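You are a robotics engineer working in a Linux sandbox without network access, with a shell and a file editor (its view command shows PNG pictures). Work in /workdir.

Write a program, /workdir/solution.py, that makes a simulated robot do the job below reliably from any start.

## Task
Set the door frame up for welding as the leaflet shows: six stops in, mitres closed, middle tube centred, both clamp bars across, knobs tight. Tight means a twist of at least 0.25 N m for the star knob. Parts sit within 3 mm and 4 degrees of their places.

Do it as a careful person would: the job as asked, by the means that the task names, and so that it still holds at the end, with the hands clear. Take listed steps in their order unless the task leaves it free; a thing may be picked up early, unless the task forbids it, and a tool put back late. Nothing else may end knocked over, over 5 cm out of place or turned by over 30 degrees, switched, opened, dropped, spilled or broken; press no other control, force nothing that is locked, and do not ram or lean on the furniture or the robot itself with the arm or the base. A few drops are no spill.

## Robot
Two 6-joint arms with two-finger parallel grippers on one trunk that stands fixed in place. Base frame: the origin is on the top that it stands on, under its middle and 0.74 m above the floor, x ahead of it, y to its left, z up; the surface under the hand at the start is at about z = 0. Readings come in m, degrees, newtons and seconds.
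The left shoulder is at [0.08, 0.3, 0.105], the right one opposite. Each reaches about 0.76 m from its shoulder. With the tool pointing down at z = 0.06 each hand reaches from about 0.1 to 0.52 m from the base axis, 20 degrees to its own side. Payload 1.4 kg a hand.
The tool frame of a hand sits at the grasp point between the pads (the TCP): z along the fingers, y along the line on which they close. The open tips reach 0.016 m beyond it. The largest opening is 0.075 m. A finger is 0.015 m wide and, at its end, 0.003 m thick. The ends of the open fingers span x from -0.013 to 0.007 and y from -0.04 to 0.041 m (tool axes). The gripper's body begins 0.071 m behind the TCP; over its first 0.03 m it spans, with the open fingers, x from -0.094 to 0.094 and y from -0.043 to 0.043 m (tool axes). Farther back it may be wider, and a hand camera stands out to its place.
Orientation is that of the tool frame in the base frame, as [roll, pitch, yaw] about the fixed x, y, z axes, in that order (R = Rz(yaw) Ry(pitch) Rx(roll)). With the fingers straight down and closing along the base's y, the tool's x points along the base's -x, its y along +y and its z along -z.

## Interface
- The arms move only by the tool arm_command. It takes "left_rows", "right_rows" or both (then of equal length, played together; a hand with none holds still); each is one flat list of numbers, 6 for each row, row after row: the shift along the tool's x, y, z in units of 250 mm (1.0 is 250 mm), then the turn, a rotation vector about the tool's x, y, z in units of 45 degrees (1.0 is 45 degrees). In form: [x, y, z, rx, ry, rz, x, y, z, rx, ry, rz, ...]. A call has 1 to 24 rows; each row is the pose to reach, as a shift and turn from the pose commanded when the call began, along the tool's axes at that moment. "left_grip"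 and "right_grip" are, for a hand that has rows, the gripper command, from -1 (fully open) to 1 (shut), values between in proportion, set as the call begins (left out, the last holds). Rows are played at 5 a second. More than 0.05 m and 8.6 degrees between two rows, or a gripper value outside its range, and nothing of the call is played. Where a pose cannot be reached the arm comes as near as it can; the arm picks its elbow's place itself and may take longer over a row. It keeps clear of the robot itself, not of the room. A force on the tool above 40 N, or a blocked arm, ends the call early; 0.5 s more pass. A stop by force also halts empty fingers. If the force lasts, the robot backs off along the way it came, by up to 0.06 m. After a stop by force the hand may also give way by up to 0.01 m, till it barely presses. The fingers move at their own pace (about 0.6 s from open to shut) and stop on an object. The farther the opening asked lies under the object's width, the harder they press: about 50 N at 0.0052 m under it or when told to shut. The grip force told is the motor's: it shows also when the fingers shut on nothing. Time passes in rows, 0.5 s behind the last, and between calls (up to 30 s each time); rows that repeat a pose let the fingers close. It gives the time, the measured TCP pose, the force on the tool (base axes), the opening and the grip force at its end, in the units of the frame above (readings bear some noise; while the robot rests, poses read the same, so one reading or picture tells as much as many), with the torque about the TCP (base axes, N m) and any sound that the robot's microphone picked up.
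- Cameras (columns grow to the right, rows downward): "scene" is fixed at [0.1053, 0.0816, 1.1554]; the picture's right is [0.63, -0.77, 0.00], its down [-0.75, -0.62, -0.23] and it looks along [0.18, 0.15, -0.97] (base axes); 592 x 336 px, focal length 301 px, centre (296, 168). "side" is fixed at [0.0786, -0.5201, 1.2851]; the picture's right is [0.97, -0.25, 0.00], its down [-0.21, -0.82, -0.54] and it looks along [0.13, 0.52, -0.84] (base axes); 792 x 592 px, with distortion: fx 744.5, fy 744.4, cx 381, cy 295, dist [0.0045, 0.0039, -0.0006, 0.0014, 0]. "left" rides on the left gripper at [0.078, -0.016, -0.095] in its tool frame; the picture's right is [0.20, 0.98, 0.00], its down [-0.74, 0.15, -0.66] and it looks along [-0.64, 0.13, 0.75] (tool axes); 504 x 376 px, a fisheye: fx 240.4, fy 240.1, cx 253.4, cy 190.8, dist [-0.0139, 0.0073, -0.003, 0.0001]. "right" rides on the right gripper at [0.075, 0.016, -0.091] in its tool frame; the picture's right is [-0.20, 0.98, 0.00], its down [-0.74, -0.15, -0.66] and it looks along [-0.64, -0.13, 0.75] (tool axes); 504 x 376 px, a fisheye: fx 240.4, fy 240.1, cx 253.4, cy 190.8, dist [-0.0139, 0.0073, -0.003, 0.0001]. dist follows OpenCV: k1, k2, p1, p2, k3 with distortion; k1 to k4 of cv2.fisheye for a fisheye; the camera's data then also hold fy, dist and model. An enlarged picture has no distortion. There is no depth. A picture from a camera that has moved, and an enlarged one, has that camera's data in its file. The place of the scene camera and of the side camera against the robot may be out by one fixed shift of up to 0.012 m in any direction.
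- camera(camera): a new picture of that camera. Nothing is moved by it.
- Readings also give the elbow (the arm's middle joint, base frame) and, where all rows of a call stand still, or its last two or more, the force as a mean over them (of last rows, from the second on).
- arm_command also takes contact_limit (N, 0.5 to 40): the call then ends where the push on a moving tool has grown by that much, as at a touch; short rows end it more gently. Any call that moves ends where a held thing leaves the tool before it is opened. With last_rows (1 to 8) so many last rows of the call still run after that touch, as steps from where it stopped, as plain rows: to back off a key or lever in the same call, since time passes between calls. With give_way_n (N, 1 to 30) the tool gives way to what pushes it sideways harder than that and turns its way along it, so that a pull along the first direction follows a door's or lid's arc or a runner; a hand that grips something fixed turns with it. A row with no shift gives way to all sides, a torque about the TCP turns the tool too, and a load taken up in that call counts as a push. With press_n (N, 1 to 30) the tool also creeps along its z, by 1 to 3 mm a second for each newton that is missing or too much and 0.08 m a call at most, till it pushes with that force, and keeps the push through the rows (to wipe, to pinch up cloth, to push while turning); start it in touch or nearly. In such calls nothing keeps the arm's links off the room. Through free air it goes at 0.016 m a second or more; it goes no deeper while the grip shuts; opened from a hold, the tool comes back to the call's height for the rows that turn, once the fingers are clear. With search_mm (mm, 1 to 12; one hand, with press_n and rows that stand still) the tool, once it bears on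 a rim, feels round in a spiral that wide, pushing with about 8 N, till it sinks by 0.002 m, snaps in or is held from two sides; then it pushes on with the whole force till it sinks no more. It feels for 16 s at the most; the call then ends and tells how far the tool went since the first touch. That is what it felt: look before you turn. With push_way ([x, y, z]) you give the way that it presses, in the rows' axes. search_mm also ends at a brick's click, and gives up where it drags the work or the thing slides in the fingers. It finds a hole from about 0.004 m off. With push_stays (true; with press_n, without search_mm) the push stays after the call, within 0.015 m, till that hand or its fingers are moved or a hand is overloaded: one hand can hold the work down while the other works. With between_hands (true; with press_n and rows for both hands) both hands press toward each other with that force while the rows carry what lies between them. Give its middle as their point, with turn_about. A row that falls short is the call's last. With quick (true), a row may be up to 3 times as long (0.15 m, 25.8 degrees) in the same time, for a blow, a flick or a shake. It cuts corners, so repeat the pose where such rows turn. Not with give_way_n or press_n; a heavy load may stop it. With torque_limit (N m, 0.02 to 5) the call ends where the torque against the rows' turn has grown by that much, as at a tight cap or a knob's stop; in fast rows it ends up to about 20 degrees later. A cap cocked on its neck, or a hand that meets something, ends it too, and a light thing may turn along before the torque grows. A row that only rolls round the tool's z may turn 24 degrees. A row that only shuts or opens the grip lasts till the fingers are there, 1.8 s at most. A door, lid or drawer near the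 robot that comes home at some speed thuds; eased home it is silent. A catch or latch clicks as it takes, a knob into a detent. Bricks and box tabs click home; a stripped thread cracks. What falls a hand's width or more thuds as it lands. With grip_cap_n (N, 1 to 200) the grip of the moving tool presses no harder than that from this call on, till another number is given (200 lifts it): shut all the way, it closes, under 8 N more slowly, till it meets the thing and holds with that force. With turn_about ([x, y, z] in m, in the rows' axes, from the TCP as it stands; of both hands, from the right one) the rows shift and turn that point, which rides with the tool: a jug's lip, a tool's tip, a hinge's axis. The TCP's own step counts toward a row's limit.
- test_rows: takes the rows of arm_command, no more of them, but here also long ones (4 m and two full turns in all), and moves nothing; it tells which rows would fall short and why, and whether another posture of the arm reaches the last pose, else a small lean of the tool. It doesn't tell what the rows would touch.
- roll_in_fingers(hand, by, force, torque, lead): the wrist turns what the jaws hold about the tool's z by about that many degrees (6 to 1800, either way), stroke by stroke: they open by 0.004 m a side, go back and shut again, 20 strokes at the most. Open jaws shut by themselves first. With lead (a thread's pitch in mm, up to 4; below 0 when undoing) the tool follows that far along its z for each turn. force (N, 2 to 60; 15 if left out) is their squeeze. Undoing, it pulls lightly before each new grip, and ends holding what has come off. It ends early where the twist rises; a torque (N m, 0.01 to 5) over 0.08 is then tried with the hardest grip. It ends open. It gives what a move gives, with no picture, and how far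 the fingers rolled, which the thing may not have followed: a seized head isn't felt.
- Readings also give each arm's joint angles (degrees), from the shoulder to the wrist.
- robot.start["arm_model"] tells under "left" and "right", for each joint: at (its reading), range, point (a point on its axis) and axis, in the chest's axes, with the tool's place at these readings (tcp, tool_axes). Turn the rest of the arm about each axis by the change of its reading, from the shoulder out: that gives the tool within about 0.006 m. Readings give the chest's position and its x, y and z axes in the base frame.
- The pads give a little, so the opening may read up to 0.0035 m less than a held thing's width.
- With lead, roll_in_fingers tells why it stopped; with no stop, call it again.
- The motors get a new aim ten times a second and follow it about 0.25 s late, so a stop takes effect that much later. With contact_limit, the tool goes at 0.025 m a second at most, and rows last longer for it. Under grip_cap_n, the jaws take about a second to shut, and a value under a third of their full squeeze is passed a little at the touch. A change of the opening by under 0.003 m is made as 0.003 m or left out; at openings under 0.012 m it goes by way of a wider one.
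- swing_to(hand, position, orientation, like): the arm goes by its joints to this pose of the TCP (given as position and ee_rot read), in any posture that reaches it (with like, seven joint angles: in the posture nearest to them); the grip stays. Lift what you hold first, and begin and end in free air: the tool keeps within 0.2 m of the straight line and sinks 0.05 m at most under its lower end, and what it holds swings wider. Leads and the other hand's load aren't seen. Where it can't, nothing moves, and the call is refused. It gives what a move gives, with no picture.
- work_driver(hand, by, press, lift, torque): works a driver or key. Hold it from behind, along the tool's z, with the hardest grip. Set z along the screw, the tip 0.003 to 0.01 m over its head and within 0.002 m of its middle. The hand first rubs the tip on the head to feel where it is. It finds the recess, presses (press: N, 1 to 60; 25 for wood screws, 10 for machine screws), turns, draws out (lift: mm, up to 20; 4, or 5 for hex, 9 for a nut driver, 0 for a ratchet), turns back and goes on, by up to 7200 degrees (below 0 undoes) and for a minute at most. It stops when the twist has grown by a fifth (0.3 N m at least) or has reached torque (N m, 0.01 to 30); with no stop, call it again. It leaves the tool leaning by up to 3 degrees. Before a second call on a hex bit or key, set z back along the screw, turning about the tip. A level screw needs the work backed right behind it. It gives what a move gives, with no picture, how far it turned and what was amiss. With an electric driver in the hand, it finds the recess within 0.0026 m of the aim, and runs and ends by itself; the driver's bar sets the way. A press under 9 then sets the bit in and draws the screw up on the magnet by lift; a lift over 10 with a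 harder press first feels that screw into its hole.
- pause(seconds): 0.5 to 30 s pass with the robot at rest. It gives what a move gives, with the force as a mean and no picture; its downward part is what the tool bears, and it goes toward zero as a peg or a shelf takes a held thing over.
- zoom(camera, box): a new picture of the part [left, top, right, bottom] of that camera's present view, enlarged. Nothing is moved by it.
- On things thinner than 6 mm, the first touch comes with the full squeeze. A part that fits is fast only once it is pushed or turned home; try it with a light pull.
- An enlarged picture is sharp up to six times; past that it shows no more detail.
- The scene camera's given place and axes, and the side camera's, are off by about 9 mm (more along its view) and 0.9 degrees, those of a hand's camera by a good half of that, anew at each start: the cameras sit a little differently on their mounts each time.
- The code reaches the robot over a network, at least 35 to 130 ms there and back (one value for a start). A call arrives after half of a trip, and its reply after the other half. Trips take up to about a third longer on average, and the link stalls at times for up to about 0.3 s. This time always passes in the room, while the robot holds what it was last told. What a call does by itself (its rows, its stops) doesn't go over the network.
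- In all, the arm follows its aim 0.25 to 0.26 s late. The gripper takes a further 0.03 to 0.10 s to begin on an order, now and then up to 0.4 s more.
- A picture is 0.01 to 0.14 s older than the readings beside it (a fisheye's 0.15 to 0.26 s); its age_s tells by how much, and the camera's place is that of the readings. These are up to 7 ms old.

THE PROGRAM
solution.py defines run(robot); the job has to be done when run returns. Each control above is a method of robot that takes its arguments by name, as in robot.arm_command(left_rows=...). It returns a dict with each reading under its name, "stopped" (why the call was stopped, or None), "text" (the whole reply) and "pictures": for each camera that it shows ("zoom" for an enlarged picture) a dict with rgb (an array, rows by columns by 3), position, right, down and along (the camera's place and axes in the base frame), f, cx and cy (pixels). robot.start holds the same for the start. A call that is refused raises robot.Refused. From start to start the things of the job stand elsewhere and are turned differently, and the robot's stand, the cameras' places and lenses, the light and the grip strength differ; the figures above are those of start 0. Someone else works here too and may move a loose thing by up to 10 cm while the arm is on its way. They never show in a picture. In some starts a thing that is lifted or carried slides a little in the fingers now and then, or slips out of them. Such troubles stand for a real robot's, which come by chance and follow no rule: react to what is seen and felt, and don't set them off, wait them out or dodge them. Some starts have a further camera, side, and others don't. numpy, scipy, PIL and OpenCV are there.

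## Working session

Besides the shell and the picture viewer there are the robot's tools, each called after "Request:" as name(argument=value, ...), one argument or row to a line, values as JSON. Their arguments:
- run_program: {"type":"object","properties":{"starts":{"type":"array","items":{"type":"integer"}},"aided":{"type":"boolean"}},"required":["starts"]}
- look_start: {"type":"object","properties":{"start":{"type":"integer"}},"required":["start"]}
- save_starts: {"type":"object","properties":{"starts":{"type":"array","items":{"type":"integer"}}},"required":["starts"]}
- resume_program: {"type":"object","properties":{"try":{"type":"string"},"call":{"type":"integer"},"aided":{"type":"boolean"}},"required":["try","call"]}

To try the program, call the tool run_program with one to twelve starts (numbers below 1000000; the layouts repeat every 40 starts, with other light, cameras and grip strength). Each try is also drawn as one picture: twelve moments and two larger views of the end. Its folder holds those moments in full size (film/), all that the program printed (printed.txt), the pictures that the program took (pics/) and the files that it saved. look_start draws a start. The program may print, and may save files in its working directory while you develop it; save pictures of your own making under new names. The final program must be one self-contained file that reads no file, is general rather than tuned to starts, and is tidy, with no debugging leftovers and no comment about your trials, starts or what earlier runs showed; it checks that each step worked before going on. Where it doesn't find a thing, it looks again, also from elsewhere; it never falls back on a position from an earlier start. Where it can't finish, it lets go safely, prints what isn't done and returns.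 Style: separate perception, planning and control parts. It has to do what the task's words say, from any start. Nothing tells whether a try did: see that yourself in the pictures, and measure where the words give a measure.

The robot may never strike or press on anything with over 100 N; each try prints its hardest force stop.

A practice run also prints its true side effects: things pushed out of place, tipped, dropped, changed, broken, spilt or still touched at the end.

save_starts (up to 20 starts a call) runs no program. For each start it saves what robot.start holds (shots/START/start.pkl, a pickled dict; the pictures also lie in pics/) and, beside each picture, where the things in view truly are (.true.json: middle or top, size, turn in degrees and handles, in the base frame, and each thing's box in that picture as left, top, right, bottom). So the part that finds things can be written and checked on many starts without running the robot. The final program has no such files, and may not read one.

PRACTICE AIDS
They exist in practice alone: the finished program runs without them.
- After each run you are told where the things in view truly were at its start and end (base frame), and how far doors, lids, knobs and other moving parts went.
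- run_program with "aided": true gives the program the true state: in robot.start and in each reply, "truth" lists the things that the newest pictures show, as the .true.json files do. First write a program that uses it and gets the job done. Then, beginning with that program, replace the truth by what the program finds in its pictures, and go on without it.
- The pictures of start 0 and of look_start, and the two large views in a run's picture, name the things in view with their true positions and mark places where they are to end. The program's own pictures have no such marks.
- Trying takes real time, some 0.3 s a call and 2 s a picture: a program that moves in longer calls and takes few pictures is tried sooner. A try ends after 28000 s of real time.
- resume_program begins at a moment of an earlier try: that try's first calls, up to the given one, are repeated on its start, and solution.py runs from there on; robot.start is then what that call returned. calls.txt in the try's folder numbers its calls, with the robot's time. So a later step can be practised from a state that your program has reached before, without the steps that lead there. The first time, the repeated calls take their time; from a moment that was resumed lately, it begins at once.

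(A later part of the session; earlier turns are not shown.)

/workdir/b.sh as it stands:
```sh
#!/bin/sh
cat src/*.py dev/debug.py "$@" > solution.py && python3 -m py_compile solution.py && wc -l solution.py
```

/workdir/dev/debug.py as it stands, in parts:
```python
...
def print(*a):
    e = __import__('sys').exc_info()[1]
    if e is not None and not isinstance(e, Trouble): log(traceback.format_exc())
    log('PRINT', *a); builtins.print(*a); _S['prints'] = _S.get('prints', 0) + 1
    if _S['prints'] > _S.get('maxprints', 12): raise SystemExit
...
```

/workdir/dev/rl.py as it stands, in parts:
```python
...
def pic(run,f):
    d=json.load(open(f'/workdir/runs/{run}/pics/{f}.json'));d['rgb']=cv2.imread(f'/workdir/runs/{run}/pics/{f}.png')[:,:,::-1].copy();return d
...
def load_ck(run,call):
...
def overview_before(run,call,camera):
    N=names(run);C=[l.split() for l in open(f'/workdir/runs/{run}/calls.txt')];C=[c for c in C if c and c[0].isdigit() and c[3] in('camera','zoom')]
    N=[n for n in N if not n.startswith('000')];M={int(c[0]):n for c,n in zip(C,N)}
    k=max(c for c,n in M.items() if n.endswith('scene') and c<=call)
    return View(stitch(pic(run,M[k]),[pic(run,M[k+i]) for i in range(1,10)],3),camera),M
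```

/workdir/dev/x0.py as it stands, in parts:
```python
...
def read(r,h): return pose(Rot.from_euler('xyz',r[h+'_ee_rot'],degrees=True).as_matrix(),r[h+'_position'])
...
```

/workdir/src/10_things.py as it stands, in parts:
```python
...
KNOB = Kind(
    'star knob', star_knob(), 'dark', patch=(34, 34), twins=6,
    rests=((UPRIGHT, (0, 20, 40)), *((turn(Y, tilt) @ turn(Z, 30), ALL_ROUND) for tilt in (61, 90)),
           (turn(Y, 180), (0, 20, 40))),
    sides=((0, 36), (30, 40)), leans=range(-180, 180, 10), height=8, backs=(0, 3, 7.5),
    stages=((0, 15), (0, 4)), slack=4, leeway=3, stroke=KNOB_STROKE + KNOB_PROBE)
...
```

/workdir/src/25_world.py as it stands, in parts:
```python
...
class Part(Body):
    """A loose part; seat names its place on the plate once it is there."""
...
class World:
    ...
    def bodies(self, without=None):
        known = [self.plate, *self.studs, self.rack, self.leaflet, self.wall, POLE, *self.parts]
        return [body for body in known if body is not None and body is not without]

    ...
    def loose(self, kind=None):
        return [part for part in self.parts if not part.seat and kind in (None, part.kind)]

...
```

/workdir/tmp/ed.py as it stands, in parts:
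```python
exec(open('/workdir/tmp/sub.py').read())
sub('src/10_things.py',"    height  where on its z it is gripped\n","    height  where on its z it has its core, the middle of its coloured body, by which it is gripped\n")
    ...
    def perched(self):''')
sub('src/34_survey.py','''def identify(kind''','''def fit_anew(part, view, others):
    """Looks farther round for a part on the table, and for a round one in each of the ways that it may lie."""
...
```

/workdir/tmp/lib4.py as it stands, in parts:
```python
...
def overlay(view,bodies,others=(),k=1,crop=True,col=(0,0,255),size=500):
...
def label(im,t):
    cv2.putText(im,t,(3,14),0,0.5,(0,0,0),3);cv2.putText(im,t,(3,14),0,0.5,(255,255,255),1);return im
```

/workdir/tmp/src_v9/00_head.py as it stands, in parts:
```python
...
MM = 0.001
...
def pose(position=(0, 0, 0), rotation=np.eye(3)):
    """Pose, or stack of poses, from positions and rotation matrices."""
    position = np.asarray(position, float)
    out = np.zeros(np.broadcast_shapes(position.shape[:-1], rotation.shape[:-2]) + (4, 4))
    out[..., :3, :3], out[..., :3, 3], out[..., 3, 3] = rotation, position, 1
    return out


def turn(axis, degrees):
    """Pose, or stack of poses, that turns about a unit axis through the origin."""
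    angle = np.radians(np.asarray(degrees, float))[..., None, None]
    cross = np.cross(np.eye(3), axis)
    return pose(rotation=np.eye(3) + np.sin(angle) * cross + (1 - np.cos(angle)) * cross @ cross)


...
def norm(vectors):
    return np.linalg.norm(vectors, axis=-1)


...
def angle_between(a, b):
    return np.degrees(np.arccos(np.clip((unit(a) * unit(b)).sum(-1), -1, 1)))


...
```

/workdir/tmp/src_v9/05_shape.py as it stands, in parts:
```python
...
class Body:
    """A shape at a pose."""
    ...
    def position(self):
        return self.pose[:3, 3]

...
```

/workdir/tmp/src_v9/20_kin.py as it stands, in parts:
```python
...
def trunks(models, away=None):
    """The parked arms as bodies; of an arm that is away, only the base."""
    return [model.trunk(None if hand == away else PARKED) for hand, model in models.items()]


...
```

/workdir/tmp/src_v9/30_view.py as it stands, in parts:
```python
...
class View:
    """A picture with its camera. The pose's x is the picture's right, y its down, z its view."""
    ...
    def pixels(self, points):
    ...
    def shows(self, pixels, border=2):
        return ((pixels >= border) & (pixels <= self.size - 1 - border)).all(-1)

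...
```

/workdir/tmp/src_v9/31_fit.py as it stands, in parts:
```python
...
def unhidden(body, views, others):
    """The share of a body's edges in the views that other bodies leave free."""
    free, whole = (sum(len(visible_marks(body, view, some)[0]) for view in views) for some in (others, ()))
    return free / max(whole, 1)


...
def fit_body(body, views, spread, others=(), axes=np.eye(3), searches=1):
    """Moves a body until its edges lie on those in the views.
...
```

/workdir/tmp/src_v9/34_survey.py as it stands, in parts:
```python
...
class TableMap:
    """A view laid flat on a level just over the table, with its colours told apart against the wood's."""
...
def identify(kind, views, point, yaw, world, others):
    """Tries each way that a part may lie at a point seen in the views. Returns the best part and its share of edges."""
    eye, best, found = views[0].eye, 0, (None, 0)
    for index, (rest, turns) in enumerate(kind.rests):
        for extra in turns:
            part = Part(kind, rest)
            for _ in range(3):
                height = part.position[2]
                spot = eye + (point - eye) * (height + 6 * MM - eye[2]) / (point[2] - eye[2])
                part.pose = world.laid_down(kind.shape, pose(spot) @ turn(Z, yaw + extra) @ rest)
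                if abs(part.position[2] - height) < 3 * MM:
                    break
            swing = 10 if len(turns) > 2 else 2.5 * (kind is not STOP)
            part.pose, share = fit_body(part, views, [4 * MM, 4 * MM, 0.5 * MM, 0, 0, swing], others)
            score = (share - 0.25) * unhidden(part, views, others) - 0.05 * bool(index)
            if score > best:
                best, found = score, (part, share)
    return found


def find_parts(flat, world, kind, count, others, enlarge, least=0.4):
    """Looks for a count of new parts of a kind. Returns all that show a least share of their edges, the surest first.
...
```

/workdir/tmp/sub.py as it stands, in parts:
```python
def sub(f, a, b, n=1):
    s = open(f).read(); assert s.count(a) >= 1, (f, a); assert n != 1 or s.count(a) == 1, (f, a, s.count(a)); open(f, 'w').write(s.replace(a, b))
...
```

Request:
resume_program(
  try="runs/047_start120",
  call=167,
)

```text
start 120: the program ran to its end; ended at 518 s after 253 calls; force stops 0; side effects: none; picture: runs/050_start120/film.png
truly, at the start (base frame, m): round stop middle [0.201, 0.041, 0.021], turned 44.0 degrees; round stop middle [0.232, 0.277, 0.021], turned 131.0 degrees; round stop middle [0.182, 0.229, 0.021], turned 52.0 degrees; round stop middle [0.404, 0.034, 0.021], turned -169.0 degrees; round stop middle [0.142, 0.117, 0.021], turned 77.0 degrees; round stop middle [0.402, -0.249, 0.021], turned -46.0 degrees; long frame tube middle [0.567, 0.555, 0.01], turned -35.0 degrees; long frame tube middle [0.408, 0.572, 0.01], turned -100.0 degrees; short frame tube middle [0.153, 0.438, 0.01], turned 52.0 degrees; short frame tube middle [0.204, 0.584, 0.01], turned -15.0 degrees; middle tube middle [0.211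, 0.715, 0.01], turned -134.0 degrees; clamp bar middle [0.151, -0.056, 0.006], turned 165.0 degrees; clamp bar middle [0.431, -0.137, 0.006], turned 103.0 degrees; star knob middle [0.234, -0.167, 0.015], turned 164.0 degrees; star knob middle [0.415, -0.028, 0.015], turned 92.0 degrees; door frame leaflet middle [0.623, 0.182, 0.133], turned -76.0 degrees
truly, at the end (base frame, m): round stop middle [0.201, 0.041, 0.021], turned 44.0 degrees; round stop middle [0.232, 0.277, 0.021], turned 131.0 degrees; round stop middle [0.275, 0.325, 0.03], turned 36.0 degrees; round stop middle [0.375, 0.375, 0.03], turned 65.0 degrees; round stop middle [0.142, 0.117, 0.021], turned 77.0 degrees; round stop middle [0.402, -0.249, 0.021], turned -46.0 degrees; long frame tube middle [0.567, 0.555, 0.01], turned -35.0 degrees; long frame tube middle [0.408, 0.572, 0.01], turned -100.0 degrees; short frame tube middle [0.153, 0.438, 0.01], turned 52.0 degrees; short frame tube middle [0.204, 0.584, 0.01], turned -15.0 degrees; middle tube middle [0.211, 0.715, 0.01], turned -134.0 degrees; clamp bar middle [0.151, -0.056, 0.006], turned 165.0 degrees; clamp bar middle [0.431, -0.137, 0.006], turned 103.0 degrees; star knob middle [0.234, -0.167, 0.015], turned 164.0 degrees; star knob middle [0.415, -0.028, 0.015], turned 92.0 degrees
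trouble a stop is not where it was seen
```

```bash
cd /workdir && grep -v "share 0.[012]\|stroke\|set_opening\|move_to\|settle\|anchor\|seats" runs/050_start120/log.txt | cut -c1-260 | head -70
```

```text
  223  181  survey -> n=15 new: stop[412,29,21] stop[149,111,20] stop[240,271,21] stop[209,35,20] stop[410,-257,20] longt[416,565,10] longt[574,548,10] short[161,431,10] short[213,576,10] middl[220,707,10] clamp[439,-144,6] clamp[158,-63,6] stark[423,-34,14] s
  223  181  PART [0.41 0.03 0.02] [0. 0. 1.]
  223  184  move left stop None at [412.  29.  21.] lean 45 gap 16 q [ 44.  15. 118.   7. 113.  20.] ==> left stop None at [340. 580.  13.] lean 35 gap 16 q [-65.  35.  97.  54.  59.  82.]
  240  189   fit#1 stop share 0.63 moved [ 2.  -4.3  5.2  0.   0.   0.2]
  255  196   fit#2 stop share 0.80 moved [ 2.6 -1.3  1.4  0.6  1.   0. ]
  255  196   fit#3 stop share 0.79 moved [ 2.6 -1.4  1.5  0.6  1.1  0.1]
  273  221  survey -> n=15 new: longt[574,549,10] stop[341,578,12] seated: 
  273  221  PART [0.34 0.58 0.01] [-0.87  0.5   0.  ]
  273  221  move left stop None at [341. 578.  12.] lean 25 gap 16 q [-30.  46.  72.  76. 115. -59.] ==> left stop None at [500. 140.  23.] lean 45 gap 16 q [ 31.  28.  98.  28. 131.  51.]
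  289  225   fit#4 stop share 0.75 moved [-4.8  2.7  2.5  0.   0.  -0.5]
  303  233   fit#5 stop share 0.84 moved [ 1.1  0.4  0.8  0.2 -0.  -0.1]
  303  233   fit#6 stop share 0.86 moved [ 1.1  0.5  0.8  0.2 -0.  -0.1]
  323  258  survey -> n=15 new: stop[496,133,20] seated: 
  323  258  FLIPPED [(array([0.15, 0.11, 0.02]), np.float64(1.0)), (array([0.24, 0.27, 0.02]), np.float64(1.0)), (array([0.21, 0.04, 0.02]), np.float64(1.0)), (array([ 0.41, -0.26,  0.02]), np.float64(1.0)), (array([0.5 , 0.13, 0.02]), np.float64(-1.0))]
  323  272  survey -> n=15 new: longt[574,548,10] middl[220,706,10] seated: 
  323  274  planned, search refused/ok [1, 1] cpu 5
  323  274  move left stop None at [496. 133.  20.] lean 45 gap 16 q [ 32.  29.  98.  28. 131.  51.] ==> left stop None at [340. 580.  15.] lean 35 gap 16 q [-63.  34.  98.  53.  58.  85.]
  345  279  PRINT trouble a stop is not where it was seen
  359  299  survey -> n=15 new: longt[574,549,10] stop[513,81,20] seated: 
  359  301  planned, search refused/ok [1, 1] cpu 5
  359  301  move left stop None at [513.  81.  20.] lean 45 gap 16 q [ 16.  44.  72.  50.  50. -69.] ==> left stop None at [340. 580.  15.] lean 35 gap 16 q [-63.  34.  98.  53.  58.  85.]
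  379  306   fit#23 stop share 0.83 moved [ 1.4 -0.2  1.5  0.   0.   0.1]
  398  315   fit#24 stop share 0.75 moved [ 0.4 -0.1 -1.1 -0.1 -0.2 -0.1]
  398  315   fit#25 stop share 0.75 moved [ 0.4 -0.1 -1.1 -0.1 -0.1 -0.1]
  413  337  survey -> n=15 new: longt[574,548,10] stop[338,571,12] seated: 
  413  340  planned, search refused/ok [0, 3] cpu 4
  413  340  move left stop None at [338. 571.  12.] lean 0 gap 16 q [-37.  33.  86.  62.  93. -67.] ==> left stop None at [320. 480.  12.] lean 0 gap 16 q [-43.  11. 117.  53.  93. 106.]
  428  344   fit#26 stop share 0.66 moved [-3.3  3.6  0.7  0.   0.  -0.9]
  444  353   fit#27 stop share 0.75 moved [-0.3  0.4  0.2 -0.3 -0.6  0. ]
  444  353   fit#28 stop share 0.75 moved [-0.3  0.4  0.3 -0.4 -0.6  0. ]
  459  374  survey -> n=15 new: longt[574,549,10] stop[319,478,12] seated: 
  459  374  move left stop None at [319. 478.  12.] lean 45 gap 16 q [-52.   9. 125.  41.  49. -80.] ==> left stop A3 at [383. 369.  30.] lean 45 gap 16 q [-39.  24. 115.  53.  49.  75.]
  470  378   fit#29 stop share 0.58 moved [-3.1  2.9 -1.7  0.   0.   0. ]
  484  385   fit#30 stop share 0.56 moved [ 0.2  0.3  1.5 -1.7 -0.7 -0. ]
  484  385   fit#31 stop share 0.56 moved [ 0.2  0.3  1.6 -1.8 -0.9 -0. ]
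  484  386   fit#32 plate share 0.83 moved [-2.9  0.  -1.8  0.1  0.9 -0.3]
  484  386   sink 
  502  400      fit#33 plate share 0.87 moved [ 0.4  0.2 -1.   0.1 -0.1  0. ]
  502  400    guide -> 
  504  401   sink -> True
  515  420  survey -> n=15 new: middl[220,707,10] seated: 
  515  420  END real 138 cpu 45
```

```bash
cd /workdir && cat src/31_fit.py; cat > tmp/k121.py <<'E'
exec(open('/workdir/dev/rl.py').read())
np.set_printoptions(linewidth=200,suppress=True,precision=2)
ims=[]
run='047_start120'
for call in (1137,1364,1421,1484,1541,1608,1665,1725):
    w,ms,st=load_ck(run,call);v,M=overview_before(run,call,st['scene'])
    k=max(c for c,n in M.items() if n.endswith('scene') and c<=call)
    knob=min(w.loose(KNOB),key=lambda p:norm(p.position-[.41,0,0])); w.parts.remove(knob)
    views=[View(pic(run,M[c]),st['scene']) for c in range(k+10,call+1) if c in M]
    u=min(views,key=lambda u:norm(u.pixels(knob.position[None])[0]-u.size/2))
    out=[]
    for rest,turns in (KNOB.rests[0],KNOB.rests[3]):
        best=(None,0)
        for t in turns:
            way=turn(Z,t)@rest
            start=pose((knob.core-Part(KNOB,way).core)*[1,1,0])@way
            f=fit_body(Part(KNOB,start),[u],[4*MM,4*MM,.5*MM,0,0,10],w.bodies())
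            if f[1]>best[1]: best=f
        out.append(best[1]); ims.append(label(overlay(u,[Body(KNOB.shape,best[0])],size=250),'%d %.2f'%(call,best[1])))
    print(call,np.round(out,2))
cv2.imwrite('tmp/t.png',np.vstack([np.hstack(ims[i:i+4]) for i in range(0,16,4)]))
E
python3 tmp/k121.py
```

```text
# ---- fitting shapes to edges

def visible_marks(body, view, others):
    """Places and directions of the body's edge marks that a view should show."""
    marks = body.shape.edges_seen_from(apply(inverse(body.pose), view.eye[None])[0])
    points, ways = apply(body.pose, marks[:, 0]), marks[:, 1] @ body.pose[:3, :3].T
    keep = view.shows(view.pixels(points), 4)
    for other in [body, *others]:
        if keep.any() and other.may_hide(view.eye, body):
            keep[keep] = ~other.hides(view.eye, points[keep])
    return points[keep], ways[keep]


def unhidden(body, views, others):
    """The share of a body's edges in the views that other bodies leave free."""
    free, whole = (sum(len(visible_marks(body, view, some)[0]) for view in views) for some in (others, ()))
    return free / max(whole, 1)


def edges_across(view, points, ways, reach):
    """Looks for edges on lines across marks. Returns the lines' directions, and offsets and strengths along them."""
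    pixels = view.pixels(points)
    along = unit(view.pixels(points + 0.1 * MM * ways) - pixels)
    across = along[:, ::-1] * [1, -1]
    offsets = np.arange(-reach - 1.0, reach + 2)
    lines = pixels[:, None] + offsets[:, None] * across[:, None]
    left, middle, right = (sample(view.tones, lines + side * along[:, None]) for side in (-1.5, 0, 1.5))
    slope = norm(np.gradient(left + middle + right, axis=1)) / 3
    before, here, after = slope[:, :-2], slope[:, 1:-1], slope[:, 2:]
    clean = np.maximum(here - norm(right - left)[:, 1:-1] / 3, 0)
    strength = clean ** 2 / (clean ** 2 + 0.025 ** 2) * (here > before) * (here >= after) * view.shows(lines[:, 1:-1])
    exact = offsets[1:-1] + np.clip(0.5 * (before - after) / np.minimum(before + after - 2 * here, -1e-9), -0.5, 0.5)
    return across, exact, strength


def fit_body(body, views, spread, others=(), axes=np.eye(3), searches=1):
    """Moves a body until its edges lie on those in the views.

    spread holds how far it may be out (m and degrees) along and about the given axes. Without
    searches it only snaps to edges near by. Returns the pose and the share of marks that found an edge.
    """
    spread = np.r_[spread[:3], np.radians(spread[3:])]
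    frame = pose(body.position, axes)
    start = inverse(frame) @ body.pose

    def placed(x):
        return frame @ small_move(x * spread) @ start

    def measure(x, wide=False):
        """Edges on lines across the marks, and how the marks shift along these lines with the unknowns."""
        moved = Body(body.shape, placed(x))
        seen = [(view, *visible_marks(moved, view, others)) for view in views]
        seen = [entry for entry in seen if len(entry[1])]
        if sum(len(points) for _, points, _ in seen) < 12:
            raise Trouble('too little shows')
        nudged = np.array([placed(x + step) for step in 0.01 * np.eye(6)]) @ inverse(moved.pose)
        shifts = np.concatenate([view.pixels(apply(nudged, points)) - view.pixels(points)
                                 for view, points, _ in seen], 1) / 0.01
        swing = np.median(np.sqrt((shifts ** 2).sum((0, 2)) / 2))
        reach = int(np.clip(3.5 * swing, 8, 120)) if wide else 8
        across, offsets, strength = map(np.concatenate, zip(*(edges_across(*entry, reach) for entry in seen)))
        J = (shifts * across).sum(-1).T
        return J, worth_of_marks(J), offsets, strength, swing

    def refined(x):
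        for blurs in ((3, 2, 1.5), (1.5, 1.2, 1, 1)):
            x, share = snap(x, blurs, *measure(x)[:4])
        return x, share

    try:
        guesses = [np.zeros(6)]
        if searches:
            guesses = best_guesses(searches, *measure(guesses[0], wide=True))
        x, share = max(map(refined, guesses), key=lambda fit: fit[1] - 0.004 * fit[0] @ fit[0])
    except Trouble:
        return body.pose, 0.0
    return placed(x), share


def worth_of_marks(J):
    """Weights that let the few marks at a long thing's ends count against the many along its sides."""
    worth = np.ones(len(J))
    for _ in range(2):
        leverage = (J @ np.linalg.inv(J.T @ (J * worth[:, None]) + 30 * np.eye(6)) * J).sum(1)
        worth = np.clip(leverage / (leverage.mean() + 1e-12), 0.25, 4)
    return worth / worth.mean()


def best_guesses(searches, J, worth, offsets, strength, swing):
    """Random searches, narrowing in, for unlike moves that lay many marks on edges."""
    rng, reach = np.random.default_rng(0), offsets.shape[1] // 2
    few = np.searchsorted(np.cumsum(worth), (np.arange(250) + 0.5) * worth.sum() / 250)
    J, strength, found = J[few], strength[few], []
    scatters = (1.3, 0.45, 0.15, 0.05)
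    nearness = []
    for scatter in scatters:
        blur = max(0.22 * scatter * swing, 1.2)
        steps = np.arange(-int(2 * blur), int(2 * blur) + 1)
        nearness.append(grey_dilation(strength, structure=-(steps[None] / (2 * blur)) ** 2))
    for _ in range(searches):
        guesses = np.zeros((1, 6))
        for count, scatter, near in zip((4000, 1500, 1000, 600), scatters, nearness):
            parents = guesses[rng.integers(len(guesses), size=count)]
            guesses = np.r_[guesses, parents + scatter * rng.normal(size=(count, 6))]
            places = np.clip((guesses @ J.T).round().astype(int) + reach, 0, 2 * reach)
            score = near[np.arange(len(J)), places].mean(1) - 0.004 * (guesses ** 2).sum(1)
            for earlier in found:
                score -= 0.3 * (abs((guesses - earlier) @ J.T).mean(1) < 2)
            guesses = guesses[np.argsort(-score)[:count // 60]]
        found.append(guesses[0])
    return found


def snap(x, blurs, J, worth, offsets, strength):
    """Pulls the marks to edges near by, by least squares. Returns the unknowns and the share of marks on an edge."""
    step = np.zeros(6)
    for blur in np.repeat(blurs, 3):
        pull = strength * np.exp(-0.5 * ((offsets - (J @ step)[:, None]) / blur) ** 2)
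        total = pull.sum(1)
        weight = worth * total / (total + 0.3) / (blur ** 2 * 4)
        aim = (pull * offsets).sum(1) / (total + 1e-9)
        step = np.linalg.solve(J.T @ (J * weight[:, None]) + np.eye(6), J.T @ (weight * aim) - x)
    return x + step, (worth * (strength * (abs(offsets - (J @ step)[:, None]) < 1.5)).max(1)).mean()


1137 [0.85 0.83]
1364 [0.88 0.84]
1421 [0.85 0.81]
1484 [0.86 0.82]
1541 [0.87 0.83]
1608 [0.84 0.82]
1665 [0.85 0.81]
1725 [0.84 0.83]
```

View /workdir/tmp/t.png

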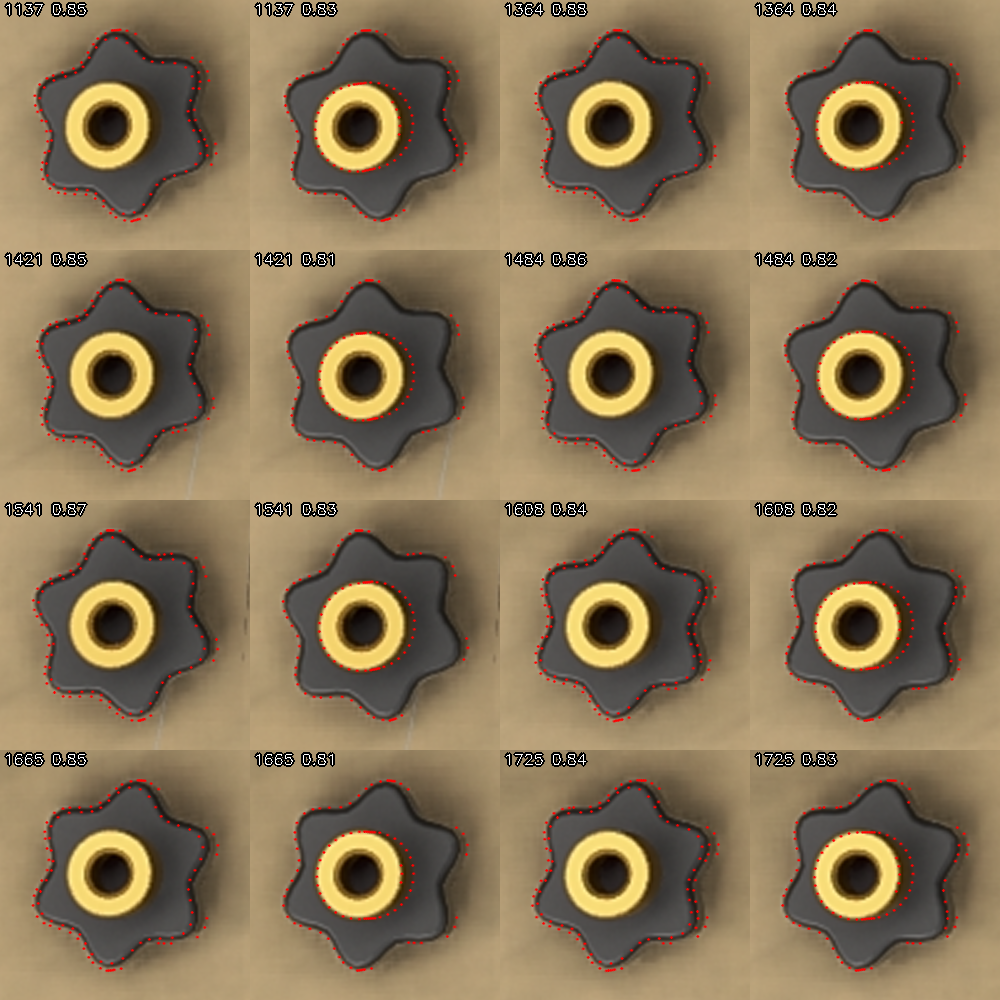

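```bash
cd /workdir && cat > tmp/k122.py <<'E'
exec(open('/workdir/dev/rl.py').read())
import multiprocessing as mp
def one(run):
    call=min(int(f.split('_')[-1][:-4]) for f in glob.glob(f'/workdir/runs/{run}/ck_*'))
    w,ms,st=load_ck(run,call);v,M=overview_before(run,call,st['scene'])
    k=max(c for c,n in M.items() if n.endswith('scene') and c<=call)
    views=[View(pic(run,M[c]),st['scene']) for c in range(k+10,call+1) if c in M]; res=[]
    for knob in w.loose(KNOB):
        u=min(views,key=lambda u:norm(u.pixels(knob.position[None])[0]-u.size/2)); out=[]
        for rest,turns in (KNOB.rests[0],KNOB.rests[3]):
            best=0
            for t in turns:
                way=turn(Z,t)@rest
                start=pose((knob.core-Part(KNOB,way).core)*[1,1,0])@way
                best=max(best,fit_body(Part(KNOB,start),[u],[4*MM,4*MM,.5*MM,0,0,10],w.bodies(knob))[1])
            out.append(best)
        res.append((round(out[0]-out[1],2),*np.round(out,2).tolist(),round(knob.pose[2,2],1),round(angle_between(u.eye-knob.position,Z)),run))
    return res
if __name__=='__main__':
    runs=[os.path.basename(r) for r in sorted(glob.glob('/workdir/runs/04[567]_*'))]
    with mp.Pool(2) as P: R=sorted(sum(P.map(one,runs),[]))
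    for r in R[:14]: print(*r)
    print(len(R),np.percentile([r[0] for r in R],[10,50,90]))
E
OMP_NUM_THREADS=1 timeout 570 python3 tmp/k122.py
```

```text
0.13 0.74 0.61 1.0 29 047_start121
0.13 0.74 0.61 1.0 33 047_start116
0.15 0.73 0.58 1.0 30 047_start121
0.16 0.71 0.55 1.0 34 045_start42
0.16 0.72 0.56 1.0 29 047_start113
0.16 0.76 0.6 1.0 24 047_start116
0.16 0.76 0.6 1.0 30 047_start112
0.17 0.65 0.47 1.0 26 046_start104
0.17 0.75 0.58 1.0 20 045_start89
0.17 0.76 0.59 1.0 22 047_start118
0.17 0.76 0.59 1.0 27 045_start96
0.18 0.71 0.53 1.0 21 045_start92
0.18 0.73 0.56 1.0 20 047_start110
0.18 0.74 0.56 1.0 29 046_start104
72 [0.17 0.22 0.27]
```

```bash
cd /workdir && python3 - <<'E'
exec(open('tmp/sub.py').read())
sub('src/34_survey.py', '''            score = (share - 0.25) * unhidden(part, views, others) - 0.05 * bool(index)
''', '''            score = (share - 0.25) * unhidden(part, views, others) - 0.05 * bool(index)
            if kind is KNOB and part.overturned:    # from above it has all the edges of an upright one, and more
                score += 0.13
''')
E
cat > tmp/k123.py <<'E'
exec(open('/workdir/dev/rl.py').read())
import multiprocessing as mp
def one(a):
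    run,call=a
    call=call or min(int(f.split('_')[-1][:-4]) for f in glob.glob(f'/workdir/runs/{run}/ck_*'))
    w,ms,st=load_ck(run,call);v,M=overview_before(run,call,st['scene'])
    k=max(c for c,n in M.items() if n.endswith('scene') and c<=call)
    views=[View(pic(run,M[c]),st['scene']) for c in range(k+10,call+1) if c in M]
    old=w.loose(KNOB)
    for p in old: w.parts.remove(p)
    def enlarge(P):
        c=P.mean(0)[None]; u=min(views,key=lambda u:norm(u.pixels(c)[0]-u.size/2))
        return [u] if u.shows(u.pixels(c)).all() else [v]
    found=find_parts(TableMap(v,w.table),w,KNOB,len(old),trunks(ms),enlarge)[:len(old)]
    return run,call,[(round(p.pose[2,2],1),round(min(norm(p.position-o.position) for o in old)*1e3)) for p in found],len(old)
if __name__=='__main__':
    runs=[('047_start120',c) for c in (1364,1421,1484,1541,1608,1665,1725)]+[(os.path.basename(r),None) for r in sorted(glob.glob('/workdir/runs/04[567]_*'))]
    with mp.Pool(2) as P:
        R=P.map(one,runs)
    for r in R[:7]: print(*r)
    print('others odd:',[r for r in R[7:] if len(r[2])!=r[3] or any(z<.9 or d>3 for z,d in r[2])],len(R)-7)
E
OMP_NUM_THREADS=1 timeout 570 python3 tmp/k123.py
```

```text
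047_start120 1364 [(np.float64(-1.0), 2)] 1
047_start120 1421 [(np.float64(-1.0), 2)] 1
047_start120 1484 [(np.float64(-1.0), 2)] 1
047_start120 1541 [(np.float64(-1.0), 2)] 1
047_start120 1608 [(np.float64(-1.0), 3)] 1
047_start120 1665 [(np.float64(-1.0), 2)] 1
047_start120 1725 [(np.float64(-1.0), 3)] 1
others odd: [] 36
```

```bash
cd /workdir && awk 'length>120{print FILENAME": "FNR}' src/*.py; cp -r src tmp/src_v10; ./b.sh
```

```text
2541 solution.py
```

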